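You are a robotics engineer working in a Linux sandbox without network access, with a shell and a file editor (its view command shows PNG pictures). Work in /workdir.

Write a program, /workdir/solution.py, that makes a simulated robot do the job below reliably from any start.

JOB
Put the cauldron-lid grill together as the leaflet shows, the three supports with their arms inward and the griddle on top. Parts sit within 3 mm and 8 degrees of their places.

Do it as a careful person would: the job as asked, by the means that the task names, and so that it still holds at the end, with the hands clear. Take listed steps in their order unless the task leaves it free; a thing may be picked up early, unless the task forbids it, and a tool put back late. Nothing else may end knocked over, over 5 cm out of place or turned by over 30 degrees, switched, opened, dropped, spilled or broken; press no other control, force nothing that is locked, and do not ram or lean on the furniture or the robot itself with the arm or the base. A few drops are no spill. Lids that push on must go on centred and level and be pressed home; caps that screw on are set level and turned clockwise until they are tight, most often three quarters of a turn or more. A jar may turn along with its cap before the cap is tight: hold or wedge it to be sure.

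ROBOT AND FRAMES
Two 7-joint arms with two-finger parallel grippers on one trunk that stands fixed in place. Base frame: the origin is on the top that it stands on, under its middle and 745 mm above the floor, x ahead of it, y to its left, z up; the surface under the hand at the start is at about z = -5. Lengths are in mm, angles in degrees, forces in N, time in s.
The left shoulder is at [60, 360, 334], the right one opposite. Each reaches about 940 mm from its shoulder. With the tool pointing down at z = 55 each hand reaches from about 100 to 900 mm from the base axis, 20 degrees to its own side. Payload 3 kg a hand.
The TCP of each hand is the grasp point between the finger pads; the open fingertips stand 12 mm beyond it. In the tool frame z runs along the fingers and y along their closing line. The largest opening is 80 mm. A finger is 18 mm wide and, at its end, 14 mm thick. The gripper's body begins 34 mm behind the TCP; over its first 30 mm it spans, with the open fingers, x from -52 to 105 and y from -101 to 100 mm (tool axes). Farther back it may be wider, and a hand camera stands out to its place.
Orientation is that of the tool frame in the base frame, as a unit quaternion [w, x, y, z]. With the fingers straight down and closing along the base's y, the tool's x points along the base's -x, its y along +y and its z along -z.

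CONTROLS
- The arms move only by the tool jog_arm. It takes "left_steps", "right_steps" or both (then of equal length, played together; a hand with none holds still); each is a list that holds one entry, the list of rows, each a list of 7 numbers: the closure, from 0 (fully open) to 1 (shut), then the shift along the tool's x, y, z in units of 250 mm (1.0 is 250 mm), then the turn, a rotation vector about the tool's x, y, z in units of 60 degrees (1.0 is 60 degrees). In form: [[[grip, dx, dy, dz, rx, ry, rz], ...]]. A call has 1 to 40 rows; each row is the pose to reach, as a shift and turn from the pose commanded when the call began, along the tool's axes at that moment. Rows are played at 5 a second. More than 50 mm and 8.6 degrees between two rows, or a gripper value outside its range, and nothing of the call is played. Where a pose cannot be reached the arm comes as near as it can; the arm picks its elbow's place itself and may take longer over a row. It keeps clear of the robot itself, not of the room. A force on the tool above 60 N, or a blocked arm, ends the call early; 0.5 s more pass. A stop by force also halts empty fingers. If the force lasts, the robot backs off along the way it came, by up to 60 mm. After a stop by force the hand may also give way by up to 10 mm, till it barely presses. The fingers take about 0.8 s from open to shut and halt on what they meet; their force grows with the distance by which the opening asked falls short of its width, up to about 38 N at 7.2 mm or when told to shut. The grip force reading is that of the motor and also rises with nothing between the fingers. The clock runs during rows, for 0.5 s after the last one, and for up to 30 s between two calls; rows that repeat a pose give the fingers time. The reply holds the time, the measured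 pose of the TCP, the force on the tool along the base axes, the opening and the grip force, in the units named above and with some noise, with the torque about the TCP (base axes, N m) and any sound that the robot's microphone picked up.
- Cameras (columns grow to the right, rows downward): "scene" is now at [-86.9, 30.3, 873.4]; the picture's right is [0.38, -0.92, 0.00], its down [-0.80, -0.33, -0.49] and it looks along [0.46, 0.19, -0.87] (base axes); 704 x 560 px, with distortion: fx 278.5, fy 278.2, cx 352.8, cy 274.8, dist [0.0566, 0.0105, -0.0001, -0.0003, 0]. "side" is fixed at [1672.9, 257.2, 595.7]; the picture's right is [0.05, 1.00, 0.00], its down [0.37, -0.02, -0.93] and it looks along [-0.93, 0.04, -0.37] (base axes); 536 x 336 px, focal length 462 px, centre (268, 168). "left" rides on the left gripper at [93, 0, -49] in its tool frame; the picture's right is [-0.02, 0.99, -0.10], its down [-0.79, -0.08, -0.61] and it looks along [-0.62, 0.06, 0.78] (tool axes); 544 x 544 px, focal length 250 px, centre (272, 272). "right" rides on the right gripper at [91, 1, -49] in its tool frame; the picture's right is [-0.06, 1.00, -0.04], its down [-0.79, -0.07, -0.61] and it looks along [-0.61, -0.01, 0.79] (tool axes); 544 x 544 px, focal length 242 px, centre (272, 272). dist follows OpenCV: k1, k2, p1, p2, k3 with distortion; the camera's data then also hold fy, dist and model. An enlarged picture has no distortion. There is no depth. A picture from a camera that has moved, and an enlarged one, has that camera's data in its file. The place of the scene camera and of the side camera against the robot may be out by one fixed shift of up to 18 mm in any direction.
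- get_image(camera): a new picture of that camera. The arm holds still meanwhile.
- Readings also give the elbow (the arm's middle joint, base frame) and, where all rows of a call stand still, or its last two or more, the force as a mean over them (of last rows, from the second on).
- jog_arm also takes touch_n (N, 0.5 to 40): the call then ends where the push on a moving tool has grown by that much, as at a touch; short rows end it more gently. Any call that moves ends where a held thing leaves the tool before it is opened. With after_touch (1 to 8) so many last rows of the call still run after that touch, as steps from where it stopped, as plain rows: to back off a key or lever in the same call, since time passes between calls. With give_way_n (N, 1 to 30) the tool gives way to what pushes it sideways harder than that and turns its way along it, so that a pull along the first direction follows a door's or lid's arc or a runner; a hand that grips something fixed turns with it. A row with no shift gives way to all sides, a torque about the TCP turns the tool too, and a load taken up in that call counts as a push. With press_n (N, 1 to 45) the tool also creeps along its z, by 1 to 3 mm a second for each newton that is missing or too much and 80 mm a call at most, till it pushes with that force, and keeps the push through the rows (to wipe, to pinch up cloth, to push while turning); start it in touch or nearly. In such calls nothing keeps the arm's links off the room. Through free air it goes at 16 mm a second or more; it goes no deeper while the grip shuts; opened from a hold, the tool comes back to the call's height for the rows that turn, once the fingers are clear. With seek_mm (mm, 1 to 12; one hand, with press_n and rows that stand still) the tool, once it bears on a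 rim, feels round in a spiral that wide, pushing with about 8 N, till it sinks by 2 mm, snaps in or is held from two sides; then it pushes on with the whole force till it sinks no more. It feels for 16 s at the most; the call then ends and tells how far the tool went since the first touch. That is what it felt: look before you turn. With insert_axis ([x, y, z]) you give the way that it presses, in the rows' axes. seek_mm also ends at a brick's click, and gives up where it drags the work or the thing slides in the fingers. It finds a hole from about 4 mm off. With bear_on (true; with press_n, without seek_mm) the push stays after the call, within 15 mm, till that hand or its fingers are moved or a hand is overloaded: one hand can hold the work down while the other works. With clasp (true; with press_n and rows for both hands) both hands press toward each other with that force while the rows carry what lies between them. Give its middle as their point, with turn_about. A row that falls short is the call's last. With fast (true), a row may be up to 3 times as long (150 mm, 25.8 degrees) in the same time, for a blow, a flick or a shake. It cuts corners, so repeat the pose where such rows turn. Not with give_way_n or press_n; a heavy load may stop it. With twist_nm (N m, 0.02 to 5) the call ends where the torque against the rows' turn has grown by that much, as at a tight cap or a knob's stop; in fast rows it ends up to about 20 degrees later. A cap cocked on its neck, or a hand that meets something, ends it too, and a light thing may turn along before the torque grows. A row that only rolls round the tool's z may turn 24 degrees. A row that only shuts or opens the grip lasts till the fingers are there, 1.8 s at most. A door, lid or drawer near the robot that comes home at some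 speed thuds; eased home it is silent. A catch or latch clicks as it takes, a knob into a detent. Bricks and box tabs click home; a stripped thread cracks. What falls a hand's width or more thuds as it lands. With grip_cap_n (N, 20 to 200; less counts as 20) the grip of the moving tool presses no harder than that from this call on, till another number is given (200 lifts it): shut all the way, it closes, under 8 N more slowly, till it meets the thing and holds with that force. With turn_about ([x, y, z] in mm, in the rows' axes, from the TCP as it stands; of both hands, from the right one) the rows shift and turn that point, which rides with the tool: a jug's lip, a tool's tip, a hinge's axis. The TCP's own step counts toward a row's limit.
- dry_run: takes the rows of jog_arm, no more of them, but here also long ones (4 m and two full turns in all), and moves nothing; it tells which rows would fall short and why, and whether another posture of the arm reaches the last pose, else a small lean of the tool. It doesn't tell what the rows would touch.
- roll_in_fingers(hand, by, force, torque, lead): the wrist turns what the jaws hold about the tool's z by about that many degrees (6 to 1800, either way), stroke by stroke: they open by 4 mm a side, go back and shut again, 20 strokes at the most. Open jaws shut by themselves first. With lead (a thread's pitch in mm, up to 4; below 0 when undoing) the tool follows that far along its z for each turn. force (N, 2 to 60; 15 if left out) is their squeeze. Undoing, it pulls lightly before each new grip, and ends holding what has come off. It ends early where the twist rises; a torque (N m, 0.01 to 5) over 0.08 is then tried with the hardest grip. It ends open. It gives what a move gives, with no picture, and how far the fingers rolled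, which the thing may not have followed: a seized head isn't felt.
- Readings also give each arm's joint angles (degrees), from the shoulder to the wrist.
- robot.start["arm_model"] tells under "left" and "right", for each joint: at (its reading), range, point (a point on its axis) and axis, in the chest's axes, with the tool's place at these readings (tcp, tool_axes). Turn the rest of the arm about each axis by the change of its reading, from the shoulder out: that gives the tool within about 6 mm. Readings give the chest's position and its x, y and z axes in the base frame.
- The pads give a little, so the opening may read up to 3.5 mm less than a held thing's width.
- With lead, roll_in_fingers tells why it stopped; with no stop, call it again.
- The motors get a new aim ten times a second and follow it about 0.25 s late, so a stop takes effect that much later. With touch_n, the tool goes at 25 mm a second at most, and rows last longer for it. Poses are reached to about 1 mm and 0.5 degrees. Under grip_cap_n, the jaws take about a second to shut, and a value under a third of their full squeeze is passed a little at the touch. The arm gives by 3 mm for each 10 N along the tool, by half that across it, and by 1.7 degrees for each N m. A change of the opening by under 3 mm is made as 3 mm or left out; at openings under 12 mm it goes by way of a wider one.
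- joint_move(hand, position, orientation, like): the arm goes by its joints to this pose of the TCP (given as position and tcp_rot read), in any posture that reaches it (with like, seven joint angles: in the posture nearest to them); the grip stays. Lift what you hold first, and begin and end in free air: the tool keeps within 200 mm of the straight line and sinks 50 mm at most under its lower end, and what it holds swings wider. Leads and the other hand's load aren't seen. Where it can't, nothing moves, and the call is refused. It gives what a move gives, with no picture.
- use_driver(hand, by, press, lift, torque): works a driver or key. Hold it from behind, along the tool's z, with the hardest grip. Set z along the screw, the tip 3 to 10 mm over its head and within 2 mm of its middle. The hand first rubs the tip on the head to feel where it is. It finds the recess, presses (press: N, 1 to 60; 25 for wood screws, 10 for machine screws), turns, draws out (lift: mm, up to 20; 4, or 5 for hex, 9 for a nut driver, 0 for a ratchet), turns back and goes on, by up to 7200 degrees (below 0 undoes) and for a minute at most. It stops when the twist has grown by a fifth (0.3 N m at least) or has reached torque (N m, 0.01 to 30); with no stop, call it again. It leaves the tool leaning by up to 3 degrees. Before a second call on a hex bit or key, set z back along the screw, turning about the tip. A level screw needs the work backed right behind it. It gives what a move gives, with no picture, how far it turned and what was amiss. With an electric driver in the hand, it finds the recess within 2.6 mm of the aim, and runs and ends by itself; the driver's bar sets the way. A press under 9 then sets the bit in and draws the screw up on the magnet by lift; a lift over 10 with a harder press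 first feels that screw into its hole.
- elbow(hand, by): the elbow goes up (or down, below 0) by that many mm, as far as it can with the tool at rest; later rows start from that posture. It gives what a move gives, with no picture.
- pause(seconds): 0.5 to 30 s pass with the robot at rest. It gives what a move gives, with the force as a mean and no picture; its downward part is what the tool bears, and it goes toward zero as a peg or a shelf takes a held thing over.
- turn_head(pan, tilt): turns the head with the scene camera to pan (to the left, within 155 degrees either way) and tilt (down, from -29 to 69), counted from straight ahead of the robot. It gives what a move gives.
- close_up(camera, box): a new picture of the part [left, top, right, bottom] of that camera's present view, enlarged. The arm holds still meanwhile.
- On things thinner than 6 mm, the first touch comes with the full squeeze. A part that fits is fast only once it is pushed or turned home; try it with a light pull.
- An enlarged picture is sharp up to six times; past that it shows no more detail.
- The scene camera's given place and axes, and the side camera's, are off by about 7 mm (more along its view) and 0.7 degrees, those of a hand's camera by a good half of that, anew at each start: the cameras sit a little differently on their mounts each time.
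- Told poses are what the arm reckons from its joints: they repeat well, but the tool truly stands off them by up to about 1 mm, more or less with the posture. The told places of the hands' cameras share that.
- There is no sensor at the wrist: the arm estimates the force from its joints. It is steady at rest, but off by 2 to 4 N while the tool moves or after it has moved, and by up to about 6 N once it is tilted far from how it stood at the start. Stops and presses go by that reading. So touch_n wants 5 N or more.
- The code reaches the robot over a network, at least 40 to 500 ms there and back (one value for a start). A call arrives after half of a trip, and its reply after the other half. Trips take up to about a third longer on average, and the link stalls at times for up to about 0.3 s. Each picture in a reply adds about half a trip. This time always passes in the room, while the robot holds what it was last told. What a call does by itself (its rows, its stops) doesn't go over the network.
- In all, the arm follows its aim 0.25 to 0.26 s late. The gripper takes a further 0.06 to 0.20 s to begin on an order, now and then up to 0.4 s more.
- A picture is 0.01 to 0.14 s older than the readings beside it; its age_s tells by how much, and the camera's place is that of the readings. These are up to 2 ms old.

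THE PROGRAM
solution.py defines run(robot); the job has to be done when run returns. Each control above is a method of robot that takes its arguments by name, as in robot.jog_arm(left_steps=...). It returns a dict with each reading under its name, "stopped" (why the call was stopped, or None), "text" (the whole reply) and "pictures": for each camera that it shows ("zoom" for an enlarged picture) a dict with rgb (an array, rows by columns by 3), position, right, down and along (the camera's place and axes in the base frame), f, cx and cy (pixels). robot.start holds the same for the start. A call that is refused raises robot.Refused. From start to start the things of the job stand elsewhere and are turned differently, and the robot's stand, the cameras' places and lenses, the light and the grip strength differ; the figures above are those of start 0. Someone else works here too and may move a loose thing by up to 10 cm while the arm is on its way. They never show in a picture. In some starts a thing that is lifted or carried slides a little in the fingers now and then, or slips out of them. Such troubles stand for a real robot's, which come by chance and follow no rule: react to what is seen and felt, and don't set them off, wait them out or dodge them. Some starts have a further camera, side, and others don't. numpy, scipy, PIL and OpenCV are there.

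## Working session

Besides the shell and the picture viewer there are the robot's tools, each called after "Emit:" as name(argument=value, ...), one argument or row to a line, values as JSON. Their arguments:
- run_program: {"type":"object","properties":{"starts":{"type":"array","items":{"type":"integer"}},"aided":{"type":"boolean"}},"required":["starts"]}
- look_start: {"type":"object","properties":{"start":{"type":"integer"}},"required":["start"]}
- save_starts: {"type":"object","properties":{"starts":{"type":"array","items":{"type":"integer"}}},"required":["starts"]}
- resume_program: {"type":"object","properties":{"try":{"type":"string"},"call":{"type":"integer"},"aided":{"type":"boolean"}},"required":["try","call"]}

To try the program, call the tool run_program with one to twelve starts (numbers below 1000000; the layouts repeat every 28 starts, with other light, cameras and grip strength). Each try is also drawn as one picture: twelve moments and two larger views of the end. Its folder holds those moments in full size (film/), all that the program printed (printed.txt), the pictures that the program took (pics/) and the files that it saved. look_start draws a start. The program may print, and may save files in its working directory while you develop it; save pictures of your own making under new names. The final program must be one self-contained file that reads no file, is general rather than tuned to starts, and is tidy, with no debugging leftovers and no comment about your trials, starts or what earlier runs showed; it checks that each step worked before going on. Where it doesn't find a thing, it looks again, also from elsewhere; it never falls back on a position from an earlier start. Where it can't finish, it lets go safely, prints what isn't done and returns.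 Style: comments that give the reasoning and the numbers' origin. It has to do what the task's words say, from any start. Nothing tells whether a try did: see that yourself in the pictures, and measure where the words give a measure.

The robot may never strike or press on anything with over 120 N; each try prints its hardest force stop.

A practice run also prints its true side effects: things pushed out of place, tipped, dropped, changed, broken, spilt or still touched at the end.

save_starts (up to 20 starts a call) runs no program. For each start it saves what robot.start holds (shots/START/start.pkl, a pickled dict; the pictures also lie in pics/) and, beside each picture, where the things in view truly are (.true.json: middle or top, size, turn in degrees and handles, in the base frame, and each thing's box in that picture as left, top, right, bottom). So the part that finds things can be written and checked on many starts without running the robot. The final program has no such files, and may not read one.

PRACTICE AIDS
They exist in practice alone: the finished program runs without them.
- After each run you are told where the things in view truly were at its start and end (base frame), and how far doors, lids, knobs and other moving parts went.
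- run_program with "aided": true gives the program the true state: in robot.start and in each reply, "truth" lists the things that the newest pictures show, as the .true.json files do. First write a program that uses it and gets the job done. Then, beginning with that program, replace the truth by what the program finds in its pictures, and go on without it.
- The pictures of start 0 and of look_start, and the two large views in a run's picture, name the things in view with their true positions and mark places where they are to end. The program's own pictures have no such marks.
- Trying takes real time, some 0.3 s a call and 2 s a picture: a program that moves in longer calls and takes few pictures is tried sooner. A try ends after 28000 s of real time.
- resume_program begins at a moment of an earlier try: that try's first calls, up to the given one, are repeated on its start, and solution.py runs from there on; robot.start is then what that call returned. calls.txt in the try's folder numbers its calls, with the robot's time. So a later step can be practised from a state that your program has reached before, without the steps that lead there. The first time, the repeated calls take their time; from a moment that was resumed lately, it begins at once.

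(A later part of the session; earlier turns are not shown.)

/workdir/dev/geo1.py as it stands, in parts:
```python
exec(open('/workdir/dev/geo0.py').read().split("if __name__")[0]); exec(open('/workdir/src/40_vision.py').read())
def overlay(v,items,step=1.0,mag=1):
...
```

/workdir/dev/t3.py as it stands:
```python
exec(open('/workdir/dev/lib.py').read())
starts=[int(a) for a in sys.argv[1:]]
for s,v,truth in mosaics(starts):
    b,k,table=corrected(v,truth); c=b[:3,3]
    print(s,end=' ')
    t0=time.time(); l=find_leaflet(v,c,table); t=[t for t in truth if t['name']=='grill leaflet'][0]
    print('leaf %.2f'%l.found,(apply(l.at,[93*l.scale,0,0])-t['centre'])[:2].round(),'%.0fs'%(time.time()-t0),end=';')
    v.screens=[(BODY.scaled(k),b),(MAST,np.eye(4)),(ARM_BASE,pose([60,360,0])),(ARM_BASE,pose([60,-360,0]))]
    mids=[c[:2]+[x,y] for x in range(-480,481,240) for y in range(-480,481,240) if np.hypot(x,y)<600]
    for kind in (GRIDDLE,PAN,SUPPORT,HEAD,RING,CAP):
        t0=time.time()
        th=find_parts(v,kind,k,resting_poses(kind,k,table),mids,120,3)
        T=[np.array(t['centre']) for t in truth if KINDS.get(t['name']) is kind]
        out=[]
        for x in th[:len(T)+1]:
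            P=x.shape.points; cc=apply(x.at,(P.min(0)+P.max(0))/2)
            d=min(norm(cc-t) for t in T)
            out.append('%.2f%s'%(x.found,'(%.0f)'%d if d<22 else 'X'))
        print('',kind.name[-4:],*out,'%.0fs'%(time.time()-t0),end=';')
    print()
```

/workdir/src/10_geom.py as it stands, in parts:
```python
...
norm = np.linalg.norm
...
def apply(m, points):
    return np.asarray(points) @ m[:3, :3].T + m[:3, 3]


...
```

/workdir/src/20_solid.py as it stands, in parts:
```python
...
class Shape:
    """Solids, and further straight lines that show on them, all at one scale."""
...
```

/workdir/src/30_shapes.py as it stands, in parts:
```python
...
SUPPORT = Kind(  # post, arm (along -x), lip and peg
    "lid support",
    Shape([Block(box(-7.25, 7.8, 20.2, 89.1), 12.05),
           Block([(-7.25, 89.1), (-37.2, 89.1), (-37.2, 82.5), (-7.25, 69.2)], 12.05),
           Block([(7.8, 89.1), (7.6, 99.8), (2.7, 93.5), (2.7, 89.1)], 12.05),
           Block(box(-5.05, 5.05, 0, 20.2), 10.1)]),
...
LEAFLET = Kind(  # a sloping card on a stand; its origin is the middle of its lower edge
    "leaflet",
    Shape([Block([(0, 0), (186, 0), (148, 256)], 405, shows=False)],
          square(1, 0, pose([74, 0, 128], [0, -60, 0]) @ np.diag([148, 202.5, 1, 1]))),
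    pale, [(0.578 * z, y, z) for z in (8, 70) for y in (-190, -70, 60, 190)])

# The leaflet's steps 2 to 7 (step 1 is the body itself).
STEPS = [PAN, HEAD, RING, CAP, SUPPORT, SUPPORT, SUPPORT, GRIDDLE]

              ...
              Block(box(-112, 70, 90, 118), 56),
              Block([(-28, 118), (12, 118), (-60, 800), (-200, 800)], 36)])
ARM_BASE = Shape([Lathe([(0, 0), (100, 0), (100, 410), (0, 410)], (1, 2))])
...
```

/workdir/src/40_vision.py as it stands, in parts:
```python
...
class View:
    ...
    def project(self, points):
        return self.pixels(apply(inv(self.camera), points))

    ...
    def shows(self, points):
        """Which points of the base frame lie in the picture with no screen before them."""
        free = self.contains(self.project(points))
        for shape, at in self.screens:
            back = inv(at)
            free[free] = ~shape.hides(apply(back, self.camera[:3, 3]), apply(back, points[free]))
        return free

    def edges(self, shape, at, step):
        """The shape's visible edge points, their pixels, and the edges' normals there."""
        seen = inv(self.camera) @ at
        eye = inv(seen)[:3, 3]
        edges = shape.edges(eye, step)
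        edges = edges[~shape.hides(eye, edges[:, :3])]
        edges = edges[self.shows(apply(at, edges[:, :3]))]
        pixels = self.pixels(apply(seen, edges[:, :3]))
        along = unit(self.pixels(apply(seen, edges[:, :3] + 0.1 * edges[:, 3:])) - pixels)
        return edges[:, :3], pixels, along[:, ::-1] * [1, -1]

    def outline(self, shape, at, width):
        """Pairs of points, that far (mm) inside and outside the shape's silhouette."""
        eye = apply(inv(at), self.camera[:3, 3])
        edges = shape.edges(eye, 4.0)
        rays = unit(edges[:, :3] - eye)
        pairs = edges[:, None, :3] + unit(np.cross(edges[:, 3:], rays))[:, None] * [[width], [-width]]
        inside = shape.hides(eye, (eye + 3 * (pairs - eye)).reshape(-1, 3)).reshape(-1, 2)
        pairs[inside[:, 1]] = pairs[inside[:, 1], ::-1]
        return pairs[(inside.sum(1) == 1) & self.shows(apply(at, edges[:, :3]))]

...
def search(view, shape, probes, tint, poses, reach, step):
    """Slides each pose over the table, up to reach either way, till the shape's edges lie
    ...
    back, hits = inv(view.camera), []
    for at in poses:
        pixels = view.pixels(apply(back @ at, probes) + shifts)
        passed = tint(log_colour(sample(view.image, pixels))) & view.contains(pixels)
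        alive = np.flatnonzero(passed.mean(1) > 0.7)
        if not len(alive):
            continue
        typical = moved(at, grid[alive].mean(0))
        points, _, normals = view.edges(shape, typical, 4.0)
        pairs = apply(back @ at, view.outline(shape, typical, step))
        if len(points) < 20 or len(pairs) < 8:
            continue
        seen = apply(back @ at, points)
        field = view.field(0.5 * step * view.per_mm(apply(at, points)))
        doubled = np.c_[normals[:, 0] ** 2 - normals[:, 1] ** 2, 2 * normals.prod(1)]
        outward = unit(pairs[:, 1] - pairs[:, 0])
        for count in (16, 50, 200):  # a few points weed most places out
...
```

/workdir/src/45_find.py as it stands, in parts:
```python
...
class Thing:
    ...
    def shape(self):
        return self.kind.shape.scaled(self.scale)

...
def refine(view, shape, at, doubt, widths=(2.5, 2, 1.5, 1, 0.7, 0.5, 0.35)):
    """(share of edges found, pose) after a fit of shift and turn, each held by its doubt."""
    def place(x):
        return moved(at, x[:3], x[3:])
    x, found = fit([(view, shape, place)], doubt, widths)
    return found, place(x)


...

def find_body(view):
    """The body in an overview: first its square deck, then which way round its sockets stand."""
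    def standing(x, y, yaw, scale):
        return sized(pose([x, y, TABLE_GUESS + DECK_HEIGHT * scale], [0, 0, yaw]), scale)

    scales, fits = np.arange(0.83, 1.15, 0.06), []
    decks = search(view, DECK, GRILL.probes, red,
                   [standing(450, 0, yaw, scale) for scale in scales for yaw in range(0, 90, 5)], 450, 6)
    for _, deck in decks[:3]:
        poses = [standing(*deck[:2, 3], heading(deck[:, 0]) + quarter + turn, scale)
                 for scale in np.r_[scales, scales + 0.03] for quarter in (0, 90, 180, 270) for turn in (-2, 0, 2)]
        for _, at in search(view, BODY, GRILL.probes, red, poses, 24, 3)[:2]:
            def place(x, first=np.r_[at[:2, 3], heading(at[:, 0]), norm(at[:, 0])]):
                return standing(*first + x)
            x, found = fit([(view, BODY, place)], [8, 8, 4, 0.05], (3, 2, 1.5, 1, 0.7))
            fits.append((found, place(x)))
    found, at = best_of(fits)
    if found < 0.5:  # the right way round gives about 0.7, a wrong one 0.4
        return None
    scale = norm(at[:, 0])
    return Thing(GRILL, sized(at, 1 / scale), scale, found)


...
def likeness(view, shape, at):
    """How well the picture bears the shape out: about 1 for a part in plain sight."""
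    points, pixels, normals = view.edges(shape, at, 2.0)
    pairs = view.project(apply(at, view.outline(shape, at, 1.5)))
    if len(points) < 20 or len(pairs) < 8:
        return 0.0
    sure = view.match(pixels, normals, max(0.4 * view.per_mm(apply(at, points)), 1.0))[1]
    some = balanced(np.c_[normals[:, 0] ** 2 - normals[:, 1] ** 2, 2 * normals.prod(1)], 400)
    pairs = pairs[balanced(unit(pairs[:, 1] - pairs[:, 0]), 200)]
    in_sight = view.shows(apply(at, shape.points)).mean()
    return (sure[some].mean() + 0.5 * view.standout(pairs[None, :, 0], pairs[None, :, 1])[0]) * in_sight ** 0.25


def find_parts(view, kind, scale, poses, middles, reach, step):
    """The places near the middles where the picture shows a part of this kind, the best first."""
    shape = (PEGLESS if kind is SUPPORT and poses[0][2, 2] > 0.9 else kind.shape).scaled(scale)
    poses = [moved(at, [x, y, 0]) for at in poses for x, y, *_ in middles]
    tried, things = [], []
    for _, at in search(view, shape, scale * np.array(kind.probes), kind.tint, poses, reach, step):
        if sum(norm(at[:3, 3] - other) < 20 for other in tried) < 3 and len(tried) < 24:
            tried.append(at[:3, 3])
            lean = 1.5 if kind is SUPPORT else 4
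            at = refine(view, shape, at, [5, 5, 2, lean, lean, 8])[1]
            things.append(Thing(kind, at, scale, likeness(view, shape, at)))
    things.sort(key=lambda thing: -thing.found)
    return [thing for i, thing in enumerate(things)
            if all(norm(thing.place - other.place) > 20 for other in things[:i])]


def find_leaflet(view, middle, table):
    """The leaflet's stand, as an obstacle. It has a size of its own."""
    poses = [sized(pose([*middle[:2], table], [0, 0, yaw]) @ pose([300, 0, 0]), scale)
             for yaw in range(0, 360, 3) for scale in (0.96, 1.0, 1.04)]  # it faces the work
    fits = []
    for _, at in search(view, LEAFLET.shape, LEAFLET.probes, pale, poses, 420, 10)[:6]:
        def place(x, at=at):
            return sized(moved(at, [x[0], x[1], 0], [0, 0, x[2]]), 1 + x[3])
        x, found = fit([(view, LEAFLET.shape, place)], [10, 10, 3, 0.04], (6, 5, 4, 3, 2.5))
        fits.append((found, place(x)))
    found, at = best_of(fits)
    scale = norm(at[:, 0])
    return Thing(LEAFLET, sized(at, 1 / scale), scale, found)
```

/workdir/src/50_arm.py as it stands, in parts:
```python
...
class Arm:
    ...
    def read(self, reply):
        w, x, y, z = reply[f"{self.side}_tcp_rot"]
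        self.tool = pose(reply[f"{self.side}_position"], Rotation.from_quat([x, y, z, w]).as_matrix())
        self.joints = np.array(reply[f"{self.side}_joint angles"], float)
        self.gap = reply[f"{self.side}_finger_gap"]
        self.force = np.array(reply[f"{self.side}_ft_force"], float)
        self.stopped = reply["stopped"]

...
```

```bash
cd /workdir && python3 - <<'E'
p='/workdir/src/40_vision.py'; s=open(p).read()
s=s.replace("def edges(self, shape, at, step):","def edges(self, shape, at, step, whole=False):")
s=s.replace("edges = edges[self.shows(apply(at, edges[:, :3]))]","edges = edges if whole else edges[self.shows(apply(at, edges[:, :3]))]")
s=s.replace("return pairs[(inside.sum(1) == 1) & self.shows(apply(at, edges[:, :3]))]","return pairs[inside.sum(1) == 1]")
s=s.replace("view.edges(shape, typical, 4.0)","view.edges(shape, typical, 4.0, whole=True)")
open(p,'w').write(s)
p='/workdir/src/45_find.py'; s=open(p).read()
s=s.replace("""    pairs = view.project(apply(at, view.outline(shape, at, 1.5)))
    if len(points)""","""    pairs = apply(at, view.outline(shape, at, 1.5))
    pairs = view.project(pairs[view.shows(pairs.mean(1))])
    if len(points)""")
s=s.replace("""    for _, at in search(view, LEAFLET.shape, LEAFLET.probes, pale, poses, 420, 10)[:6]:
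""","""    for at in varied(search(view, LEAFLET_FOOT, LEAFLET.probes, pale, poses, 420, 10), 2, 16):
""")
s=s.replace("""    tried, things = [], []
    for _, at in search(view, shape, scale * np.array(kind.probes), kind.tint, poses, reach, step):
        if sum(norm(at[:3, 3] - other) < 20 for other in tried) < 3 and len(tried) < 24:
            tried.append(at[:3, 3])
            lean = 1.5 if kind is SUPPORT else 4
            at = refine(view, shape, at, [5, 5, 2, lean, lean, 8])[1]
            things.append(Thing(kind, at, scale, likeness(view, shape, at)))
""","""    things, lean = [], 1.5 if kind is SUPPORT else 4
    for at in varied(search(view, shape, scale * np.array(kind.probes), kind.tint, poses, reach, step), 4, 32):
        at = refine(view, shape, at, [5, 5, 2, lean, lean, 8])[1]
        things.append(Thing(kind, at, scale, likeness(view, shape, at)))
""")
s=s.replace('''def find_body(view):''','''def varied(hits, each, total):
    """The best poses of a search, with only so many of them at any one spot."""
    taken = []
    for _, at in hits:
        if len(taken) < total and sum(norm((at - other)[:3, 3]) < 20 for other in taken) < each:
            taken.append(at)
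    return taken


def find_body(view):''')
open(p,'w').write(s)
p='/workdir/src/30_shapes.py'; s=open(p).read()
s=s.replace('''
# The leaflet's steps 2''','''LEAFLET_FOOT = Shape(LEAFLET.shape.solids, list(itertools.pairwise(  # its top is often out of sight
    np.array([[50, -202.5, 87], [0, -202.5, 0], [0, 202.5, 0], [50, 202.5, 87]]))))

# The leaflet's steps 2''')
open(p,'w').write(s)
E
python3 --version
export OMP_NUM_THREADS=1; (python3 dev/t3.py 0 1 2 3 4 5 6 7 8 9 > /tmp/a.txt &  python3 dev/t3.py 10 11 12 14 17 19 20 22 25 > /tmp/b.txt 2>/dev/null; wait); cat /tmp/a.txt /tmp/b.txt
```

```text
Python 3.13.15
0 leaf 0.52 [-280. -308.] 8s; ddle 0.86(11) 0.44X 4s;  pan 0.39X 0.39X 12s; port 0.65X 0.57X 0.56X 0.00(2) 7s; head 0.76(1) 0.49X 10s; ring 1.14(15) 0.34X 2s;  cap 1.05(5) 0.52X 3s;
1 leaf 0.73 [-0.  7.] 9s; ddle 0.92(3) 0.25X 6s;  pan 1.02(2) 0.41X 13s; port 1.16(3) 0.93(3) 0.66X 0.49X 8s; head 0.86(3) 0.63X 11s; ring 1.02(19) 1s;  cap 1.32(3) 0.80X 3s;
2 leaf 0.88 [6. 3.] 8s; ddle 0.99(4) 0.26X 6s;  pan 1.03(5) 0.40X 14s; port 1.16(3) 0.74(3) 0.62X 0.58(4) 9s; head 0.94(3) 0.69X 11s; ring 1.21(20) 0.42X 2s;  cap 1.09(5) 0.57X 4s;
3 leaf 0.88 [0. 8.] 7s; ddle 0.93(4) 0.21X 4s;  pan 1.00(3) 0.41X 9s; port 1.24(3) 1.23(4) 0.90(3) 0.59(21) 5s; head 1.01(7) 0.68X 8s; ring 1.19(6) 0.43X 2s;  cap 1.33(9) 0.85X 2s;
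4 leaf 0.89 [3. 0.] 7s; ddle 0.96(4) 0.29X 6s;  pan 0.96(4) 0.41X 13s; port 1.16(1) 1.16(1) 0.66X 0.65X 9s; head 0.80(2) 0.74X 10s; ring 0.93(8) 0.48X 2s;  cap 1.23(16) 0.75X 4s;
5 leaf 0.91 [-0.  3.] 6s; ddle 1.04(3) 0.26X 4s;  pan 0.98(11) 0.43X 9s; port 0.60X 0.55X 0.00(2) 0.00(1) 6s; head 0.87(1) 0.75X 8s; ring 0.91(15) 0.43X 2s;  cap 1.30(15) 0.84X 2s;
6 leaf 0.90 [ 5. -1.] 6s; ddle 0.93(16) 0.33X 5s;  pan 1.07(5) 0.43X 11s; port 1.18(2) 1.18(3) 1.16(3) 0.60X 9s; head 0.90(4) 0.79X 9s; ring 0.97(19) 0.40X 1s;  cap 1.06(4) 0.83X 4s;
7 leaf 0.87 [3. 3.] 6s; ddle 0.82(4) 0.36X 4s;  pan 0.66(7) 0.41X 10s; port 0.95(2) 0.63X 0.61X 0.56X 6s; head 0.92(2) 0.78X 8s; ring 1.05(17) 0.47X 2s;  cap 1.35(16) 0.57X 2s;
8 leaf 0.51 [-91. -51.] 5s; ddle 0.91(3) 0.24X 6s;  pan 1.14(2) 0.44X 11s; port 1.24(2) 0.97(3) 0.74X 0.58X 9s; head 0.72X 0.62(2) 10s; ring 1.13(2) 0.30X 1s;  cap 1.20(15) 0.50X 4s;
9 leaf 0.85 [1. 3.] 8s; ddle 0.90(4) 0.26X 5s;  pan 0.42X 0.40X 11s; port 0.82(1) 0.68X 0.67X 0.62X 7s; head 1.01(3) 0.76X 10s; ring 1.13(9) 0.41(19) 1s;  cap 1.23(10) 0.49X 3s;
10 leaf 0.86 [ 5. -2.] 8s; ddle 0.97(3) 0.34X 5s;  pan 0.43X 0.40X 12s; port 1.07(2) 1.07(2) 1.03(4) 0.68X 7s; head 0.85(5) 0.79X 10s; ring 1.06(4) 0.39X 3s;  cap 1.24(10) 0.86X 3s;
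11 leaf 0.91 [2. 2.] 8s; ddle 0.95(3) 0.27X 5s;  pan 1.19(2) 0.44X 13s; port 1.10(2) 1.09(2) 1.06(2) 0.65X 7s; head 0.85(1) 0.68X 11s; ring 1.03(2) 0.52X 5s;  cap 1.35(15) 0.59X 3s;
12 leaf 0.80 [ 4. -1.] 8s; ddle 0.99(3) 0.24X 5s;  pan 0.88(3) 0.43X 12s; port 1.07(1) 1.06(1) 0.95(1) 0.66X 8s; head 0.98(1) 0.60X 10s; ring 1.09(8) 0.39X 2s;  cap 1.27(2) 0.61X 3s;
14 leaf 0.82 [4. 1.] 10s; ddle 1.03(6) 0.30X 5s;  pan 0.44X 0.41X 12s; port 0.95(2) 0.62X 0.37X 0.31X 6s; head 0.76X 0.66(4) 9s; ring 0.98(3) 0.62X 2s;  cap 1.14(4) 0.57X 3s;
17 leaf 0.88 [4. 2.] 7s; ddle 0.99(4) 0.26X 6s;  pan 1.00(2) 0.42X 13s; port 1.19(1) 1.16(2) 1.06(1) 0.65X 9s; head 0.81(2) 0.72X 10s; ring 0.97(16) 0.45X 2s;  cap 1.22(18) 0.68X 4s;
19 leaf 0.88 [-0.  3.] 7s; ddle 0.88(4) 0.31X 5s;  pan 0.89(5) 0.43X 12s; port 0.63X 0.58X 0.54X 0.52X 8s; head 0.97(2) 0.48X 10s; ring 1.12(7) 0.49X 1s;  cap 1.20(4) 0.58X 4s;
20 leaf 0.91 [6. 6.] 6s; ddle 0.84(10) 0.18X 3s;  pan 0.94(4) 0.40X 9s; port 0.37X 0.00(1) 0.00(2) 0.00(3) 4s; head 0.73(4) 0.69X 7s; ring 1.00(9) 0.58X 1s;  cap 1.21(5) 0.53X 2s;
22 leaf 0.69 [ 8. -7.] 6s; ddle 0.93(4) 0.27X 4s;  pan 0.69(11) 0.35X 11s; port 1.03(7) 0.98(5) 0.83(6) 0.68X 7s; head 0.72(5) 0.67X 9s; ring 0.83(3) 0.43X 2s;  cap 0.71X 0.62X 3s;
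25 leaf 0.62 [20. 10.] 6s; ddle 0.96(2) 0.14X 3s;  pan 0.40X 0.39X 10s; port 0.42X 0.38X 0.33X 0.00(3) 5s; head 0.96(3) 0.62X 7s; ring 0.81(15) 0.51X 2s;  cap 1.18(5) 0.52X 2s;
```

```bash
cd /workdir && sed -i 's/(12, 118), (-60, 800), (-200, 800)/(12, 118), (-140, 800), (-180, 800)/' src/30_shapes.py
export OMP_NUM_THREADS=1; (python3 dev/t3.py 0 1 2 3 4 5 6 7 8 9 > /tmp/a.txt &  python3 dev/t3.py 10 11 12 14 17 19 20 22 25 > /tmp/b.txt 2>/dev/null; wait); cat /tmp/a.txt /tmp/b.txt | sed 's/ [0-9]*s;/;/g'
```

```text
Still running in the background as job /tmp/bash_jobs.1000/820bcdf1d372 (pid 2900).
```

```bash
cat /tmp/bash_jobs.1000/820bcdf1d372/stdout
```

```text
0 leaf 0.52 [-280. -308.]; ddle 0.86(11) 0.44X;  pan 1.02(2) 0.39X; port 1.19(2) 1.19(1) 1.18(1) 0.57X; head 0.76(1) 0.49X; ring 1.14(15) 0.42X;  cap 1.05(5) 0.52X;
1 leaf 0.73 [-0.  7.]; ddle 0.92(3) 0.25X;  pan 1.01(2) 0.41X; port 1.16(3) 1.14(3) 1.10(3) 0.77X; head 0.86(3) 0.63X; ring 1.02(19);  cap 1.32(3) 0.80X;
2 leaf 0.88 [6. 3.]; ddle 0.99(4) 0.26X;  pan 1.00(2) 0.40X; port 1.16(3) 1.15(3) 1.13(4) 0.74X; head 0.94(3) 0.69X; ring 1.21(20) 0.42X;  cap 1.09(5) 0.73X;
3 leaf 0.88 [0. 8.]; ddle 0.93(4) 0.20X;  pan 1.00(3) 0.41X; port 1.27(4) 1.24(3) 1.23(4) 0.60X; head 1.01(7) 0.69X; ring 1.19(6) 0.43X;  cap 1.33(9) 0.85X;
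4 leaf 0.89 [3. 0.]; ddle 0.96(4) 0.29X;  pan 1.11(1) 0.41X; port 1.16(1) 1.16(1) 1.12(1) 0.66X; head 0.80(2) 0.74X; ring 0.93(8) 0.48X;  cap 1.23(16) 0.75X;
5 leaf 0.91 [-0.  3.]; ddle 1.04(3) 0.26X;  pan 0.92(2) 0.43X; port 1.19(2) 1.17(3) 1.17(2) 0.60X; head 0.87(1) 0.75X; ring 0.91(15) 0.53X;  cap 1.30(15) 0.84X;
6 leaf 0.90 [ 5. -1.]; ddle 0.93(16) 0.33X;  pan 1.05(3) 0.43X; port 1.18(2) 1.18(3) 1.16(3) 0.63X; head 0.90(4) 0.79X; ring 0.97(19) 0.40X;  cap 1.06(4) 0.83X;
7 leaf 0.87 [3. 3.]; ddle 0.82(4) 0.36X;  pan 0.67(7) 0.41X; port 1.13(2) 1.12(3) 1.11(3) 0.63X; head 0.92(2) 0.78X; ring 1.05(17) 0.47X;  cap 1.35(16) 0.57X;
8 leaf 0.51 [-91. -51.]; ddle 0.91(3) 0.24X;  pan 1.09(2) 0.44X; port 1.24(2) 1.23(3) 1.23(2) 0.74X; head 0.72X 0.62(2); ring 1.13(2) 0.30X;  cap 1.20(15) 0.69X;
9 leaf 0.85 [1. 3.]; ddle 0.90(4) 0.26X;  pan 1.08(2) 0.42X; port 1.15(1) 1.14(1) 1.09(2) 0.68X; head 1.01(3) 0.76X; ring 1.13(9) 0.41(19);  cap 1.23(10) 0.56X;
10 leaf 0.86 [ 5. -2.]; ddle 0.97(3) 0.34X;  pan 1.16(2) 0.43X; port 1.07(2) 1.07(2) 1.03(4) 0.68X; head 0.85(5) 0.79X; ring 1.06(4) 0.39X;  cap 1.24(10) 0.86X;
11 leaf 0.91 [2. 2.]; ddle 0.95(3) 0.27X;  pan 1.19(2) 0.44X; port 1.10(2) 1.09(2) 1.06(2) 0.65X; head 0.85(1) 0.68X; ring 1.03(2) 0.52X;  cap 1.35(15) 0.59X;
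12 leaf 0.80 [ 4. -1.]; ddle 0.99(3) 0.24X;  pan 1.00(1) 0.43X; port 1.07(1) 1.06(1) 1.04(2) 0.66X; head 0.98(1) 0.60X; ring 1.09(8) 0.39X;  cap 1.27(2) 0.61X;
14 leaf 0.82 [4. 1.]; ddle 1.03(6) 0.30X;  pan 1.02(2) 0.44X; port 1.09(2) 1.08(2) 1.02(2) 0.62X; head 0.76X 0.66(4); ring 0.98(3) 0.62X;  cap 1.14(4) 0.58X;
17 leaf 0.88 [4. 2.]; ddle 0.99(4) 0.26X;  pan 0.83(2) 0.42X; port 1.19(1) 1.18(2) 1.16(2) 0.65X; head 0.81(2) 0.72X; ring 0.97(16) 0.45X;  cap 1.22(18) 0.68X;
19 leaf 0.88 [-0.  3.]; ddle 0.88(4) 0.31X;  pan 0.77(2) 0.43X; port 1.21(3) 1.21(3) 1.19(2) 0.63X; head 0.97(2) 0.83X; ring 1.12(7) 0.49X;  cap 1.20(4) 0.75X;
20 leaf 0.91 [6. 6.]; ddle 0.84(10) 0.18X;  pan 0.94(2) 0.40X; port 1.16(1) 1.15(2) 1.13(2) 0.57X; head 0.73(4) 0.69X; ring 1.00(9) 0.58X;  cap 1.21(5) 0.53X;
22 leaf 0.69 [ 8. -7.]; ddle 0.96(4) 0.28X;  pan 0.69(11) 0.35X; port 1.03(7) 0.98(5) 0.83(6) 0.68X; head 0.99X 0.72(5); ring 1.12(4) 0.43X;  cap 1.32(3) 0.71X;
25 leaf 0.62 [20. 10.]; ddle 0.96(2) 0.16X;  pan 0.84(3) 0.40X; port 1.23(2) 1.21(2) 1.20(3) 0.89X; head 0.96(3) 0.62X; ring 0.81(15) 0.51X;  cap 1.18(5) 0.86X;
```

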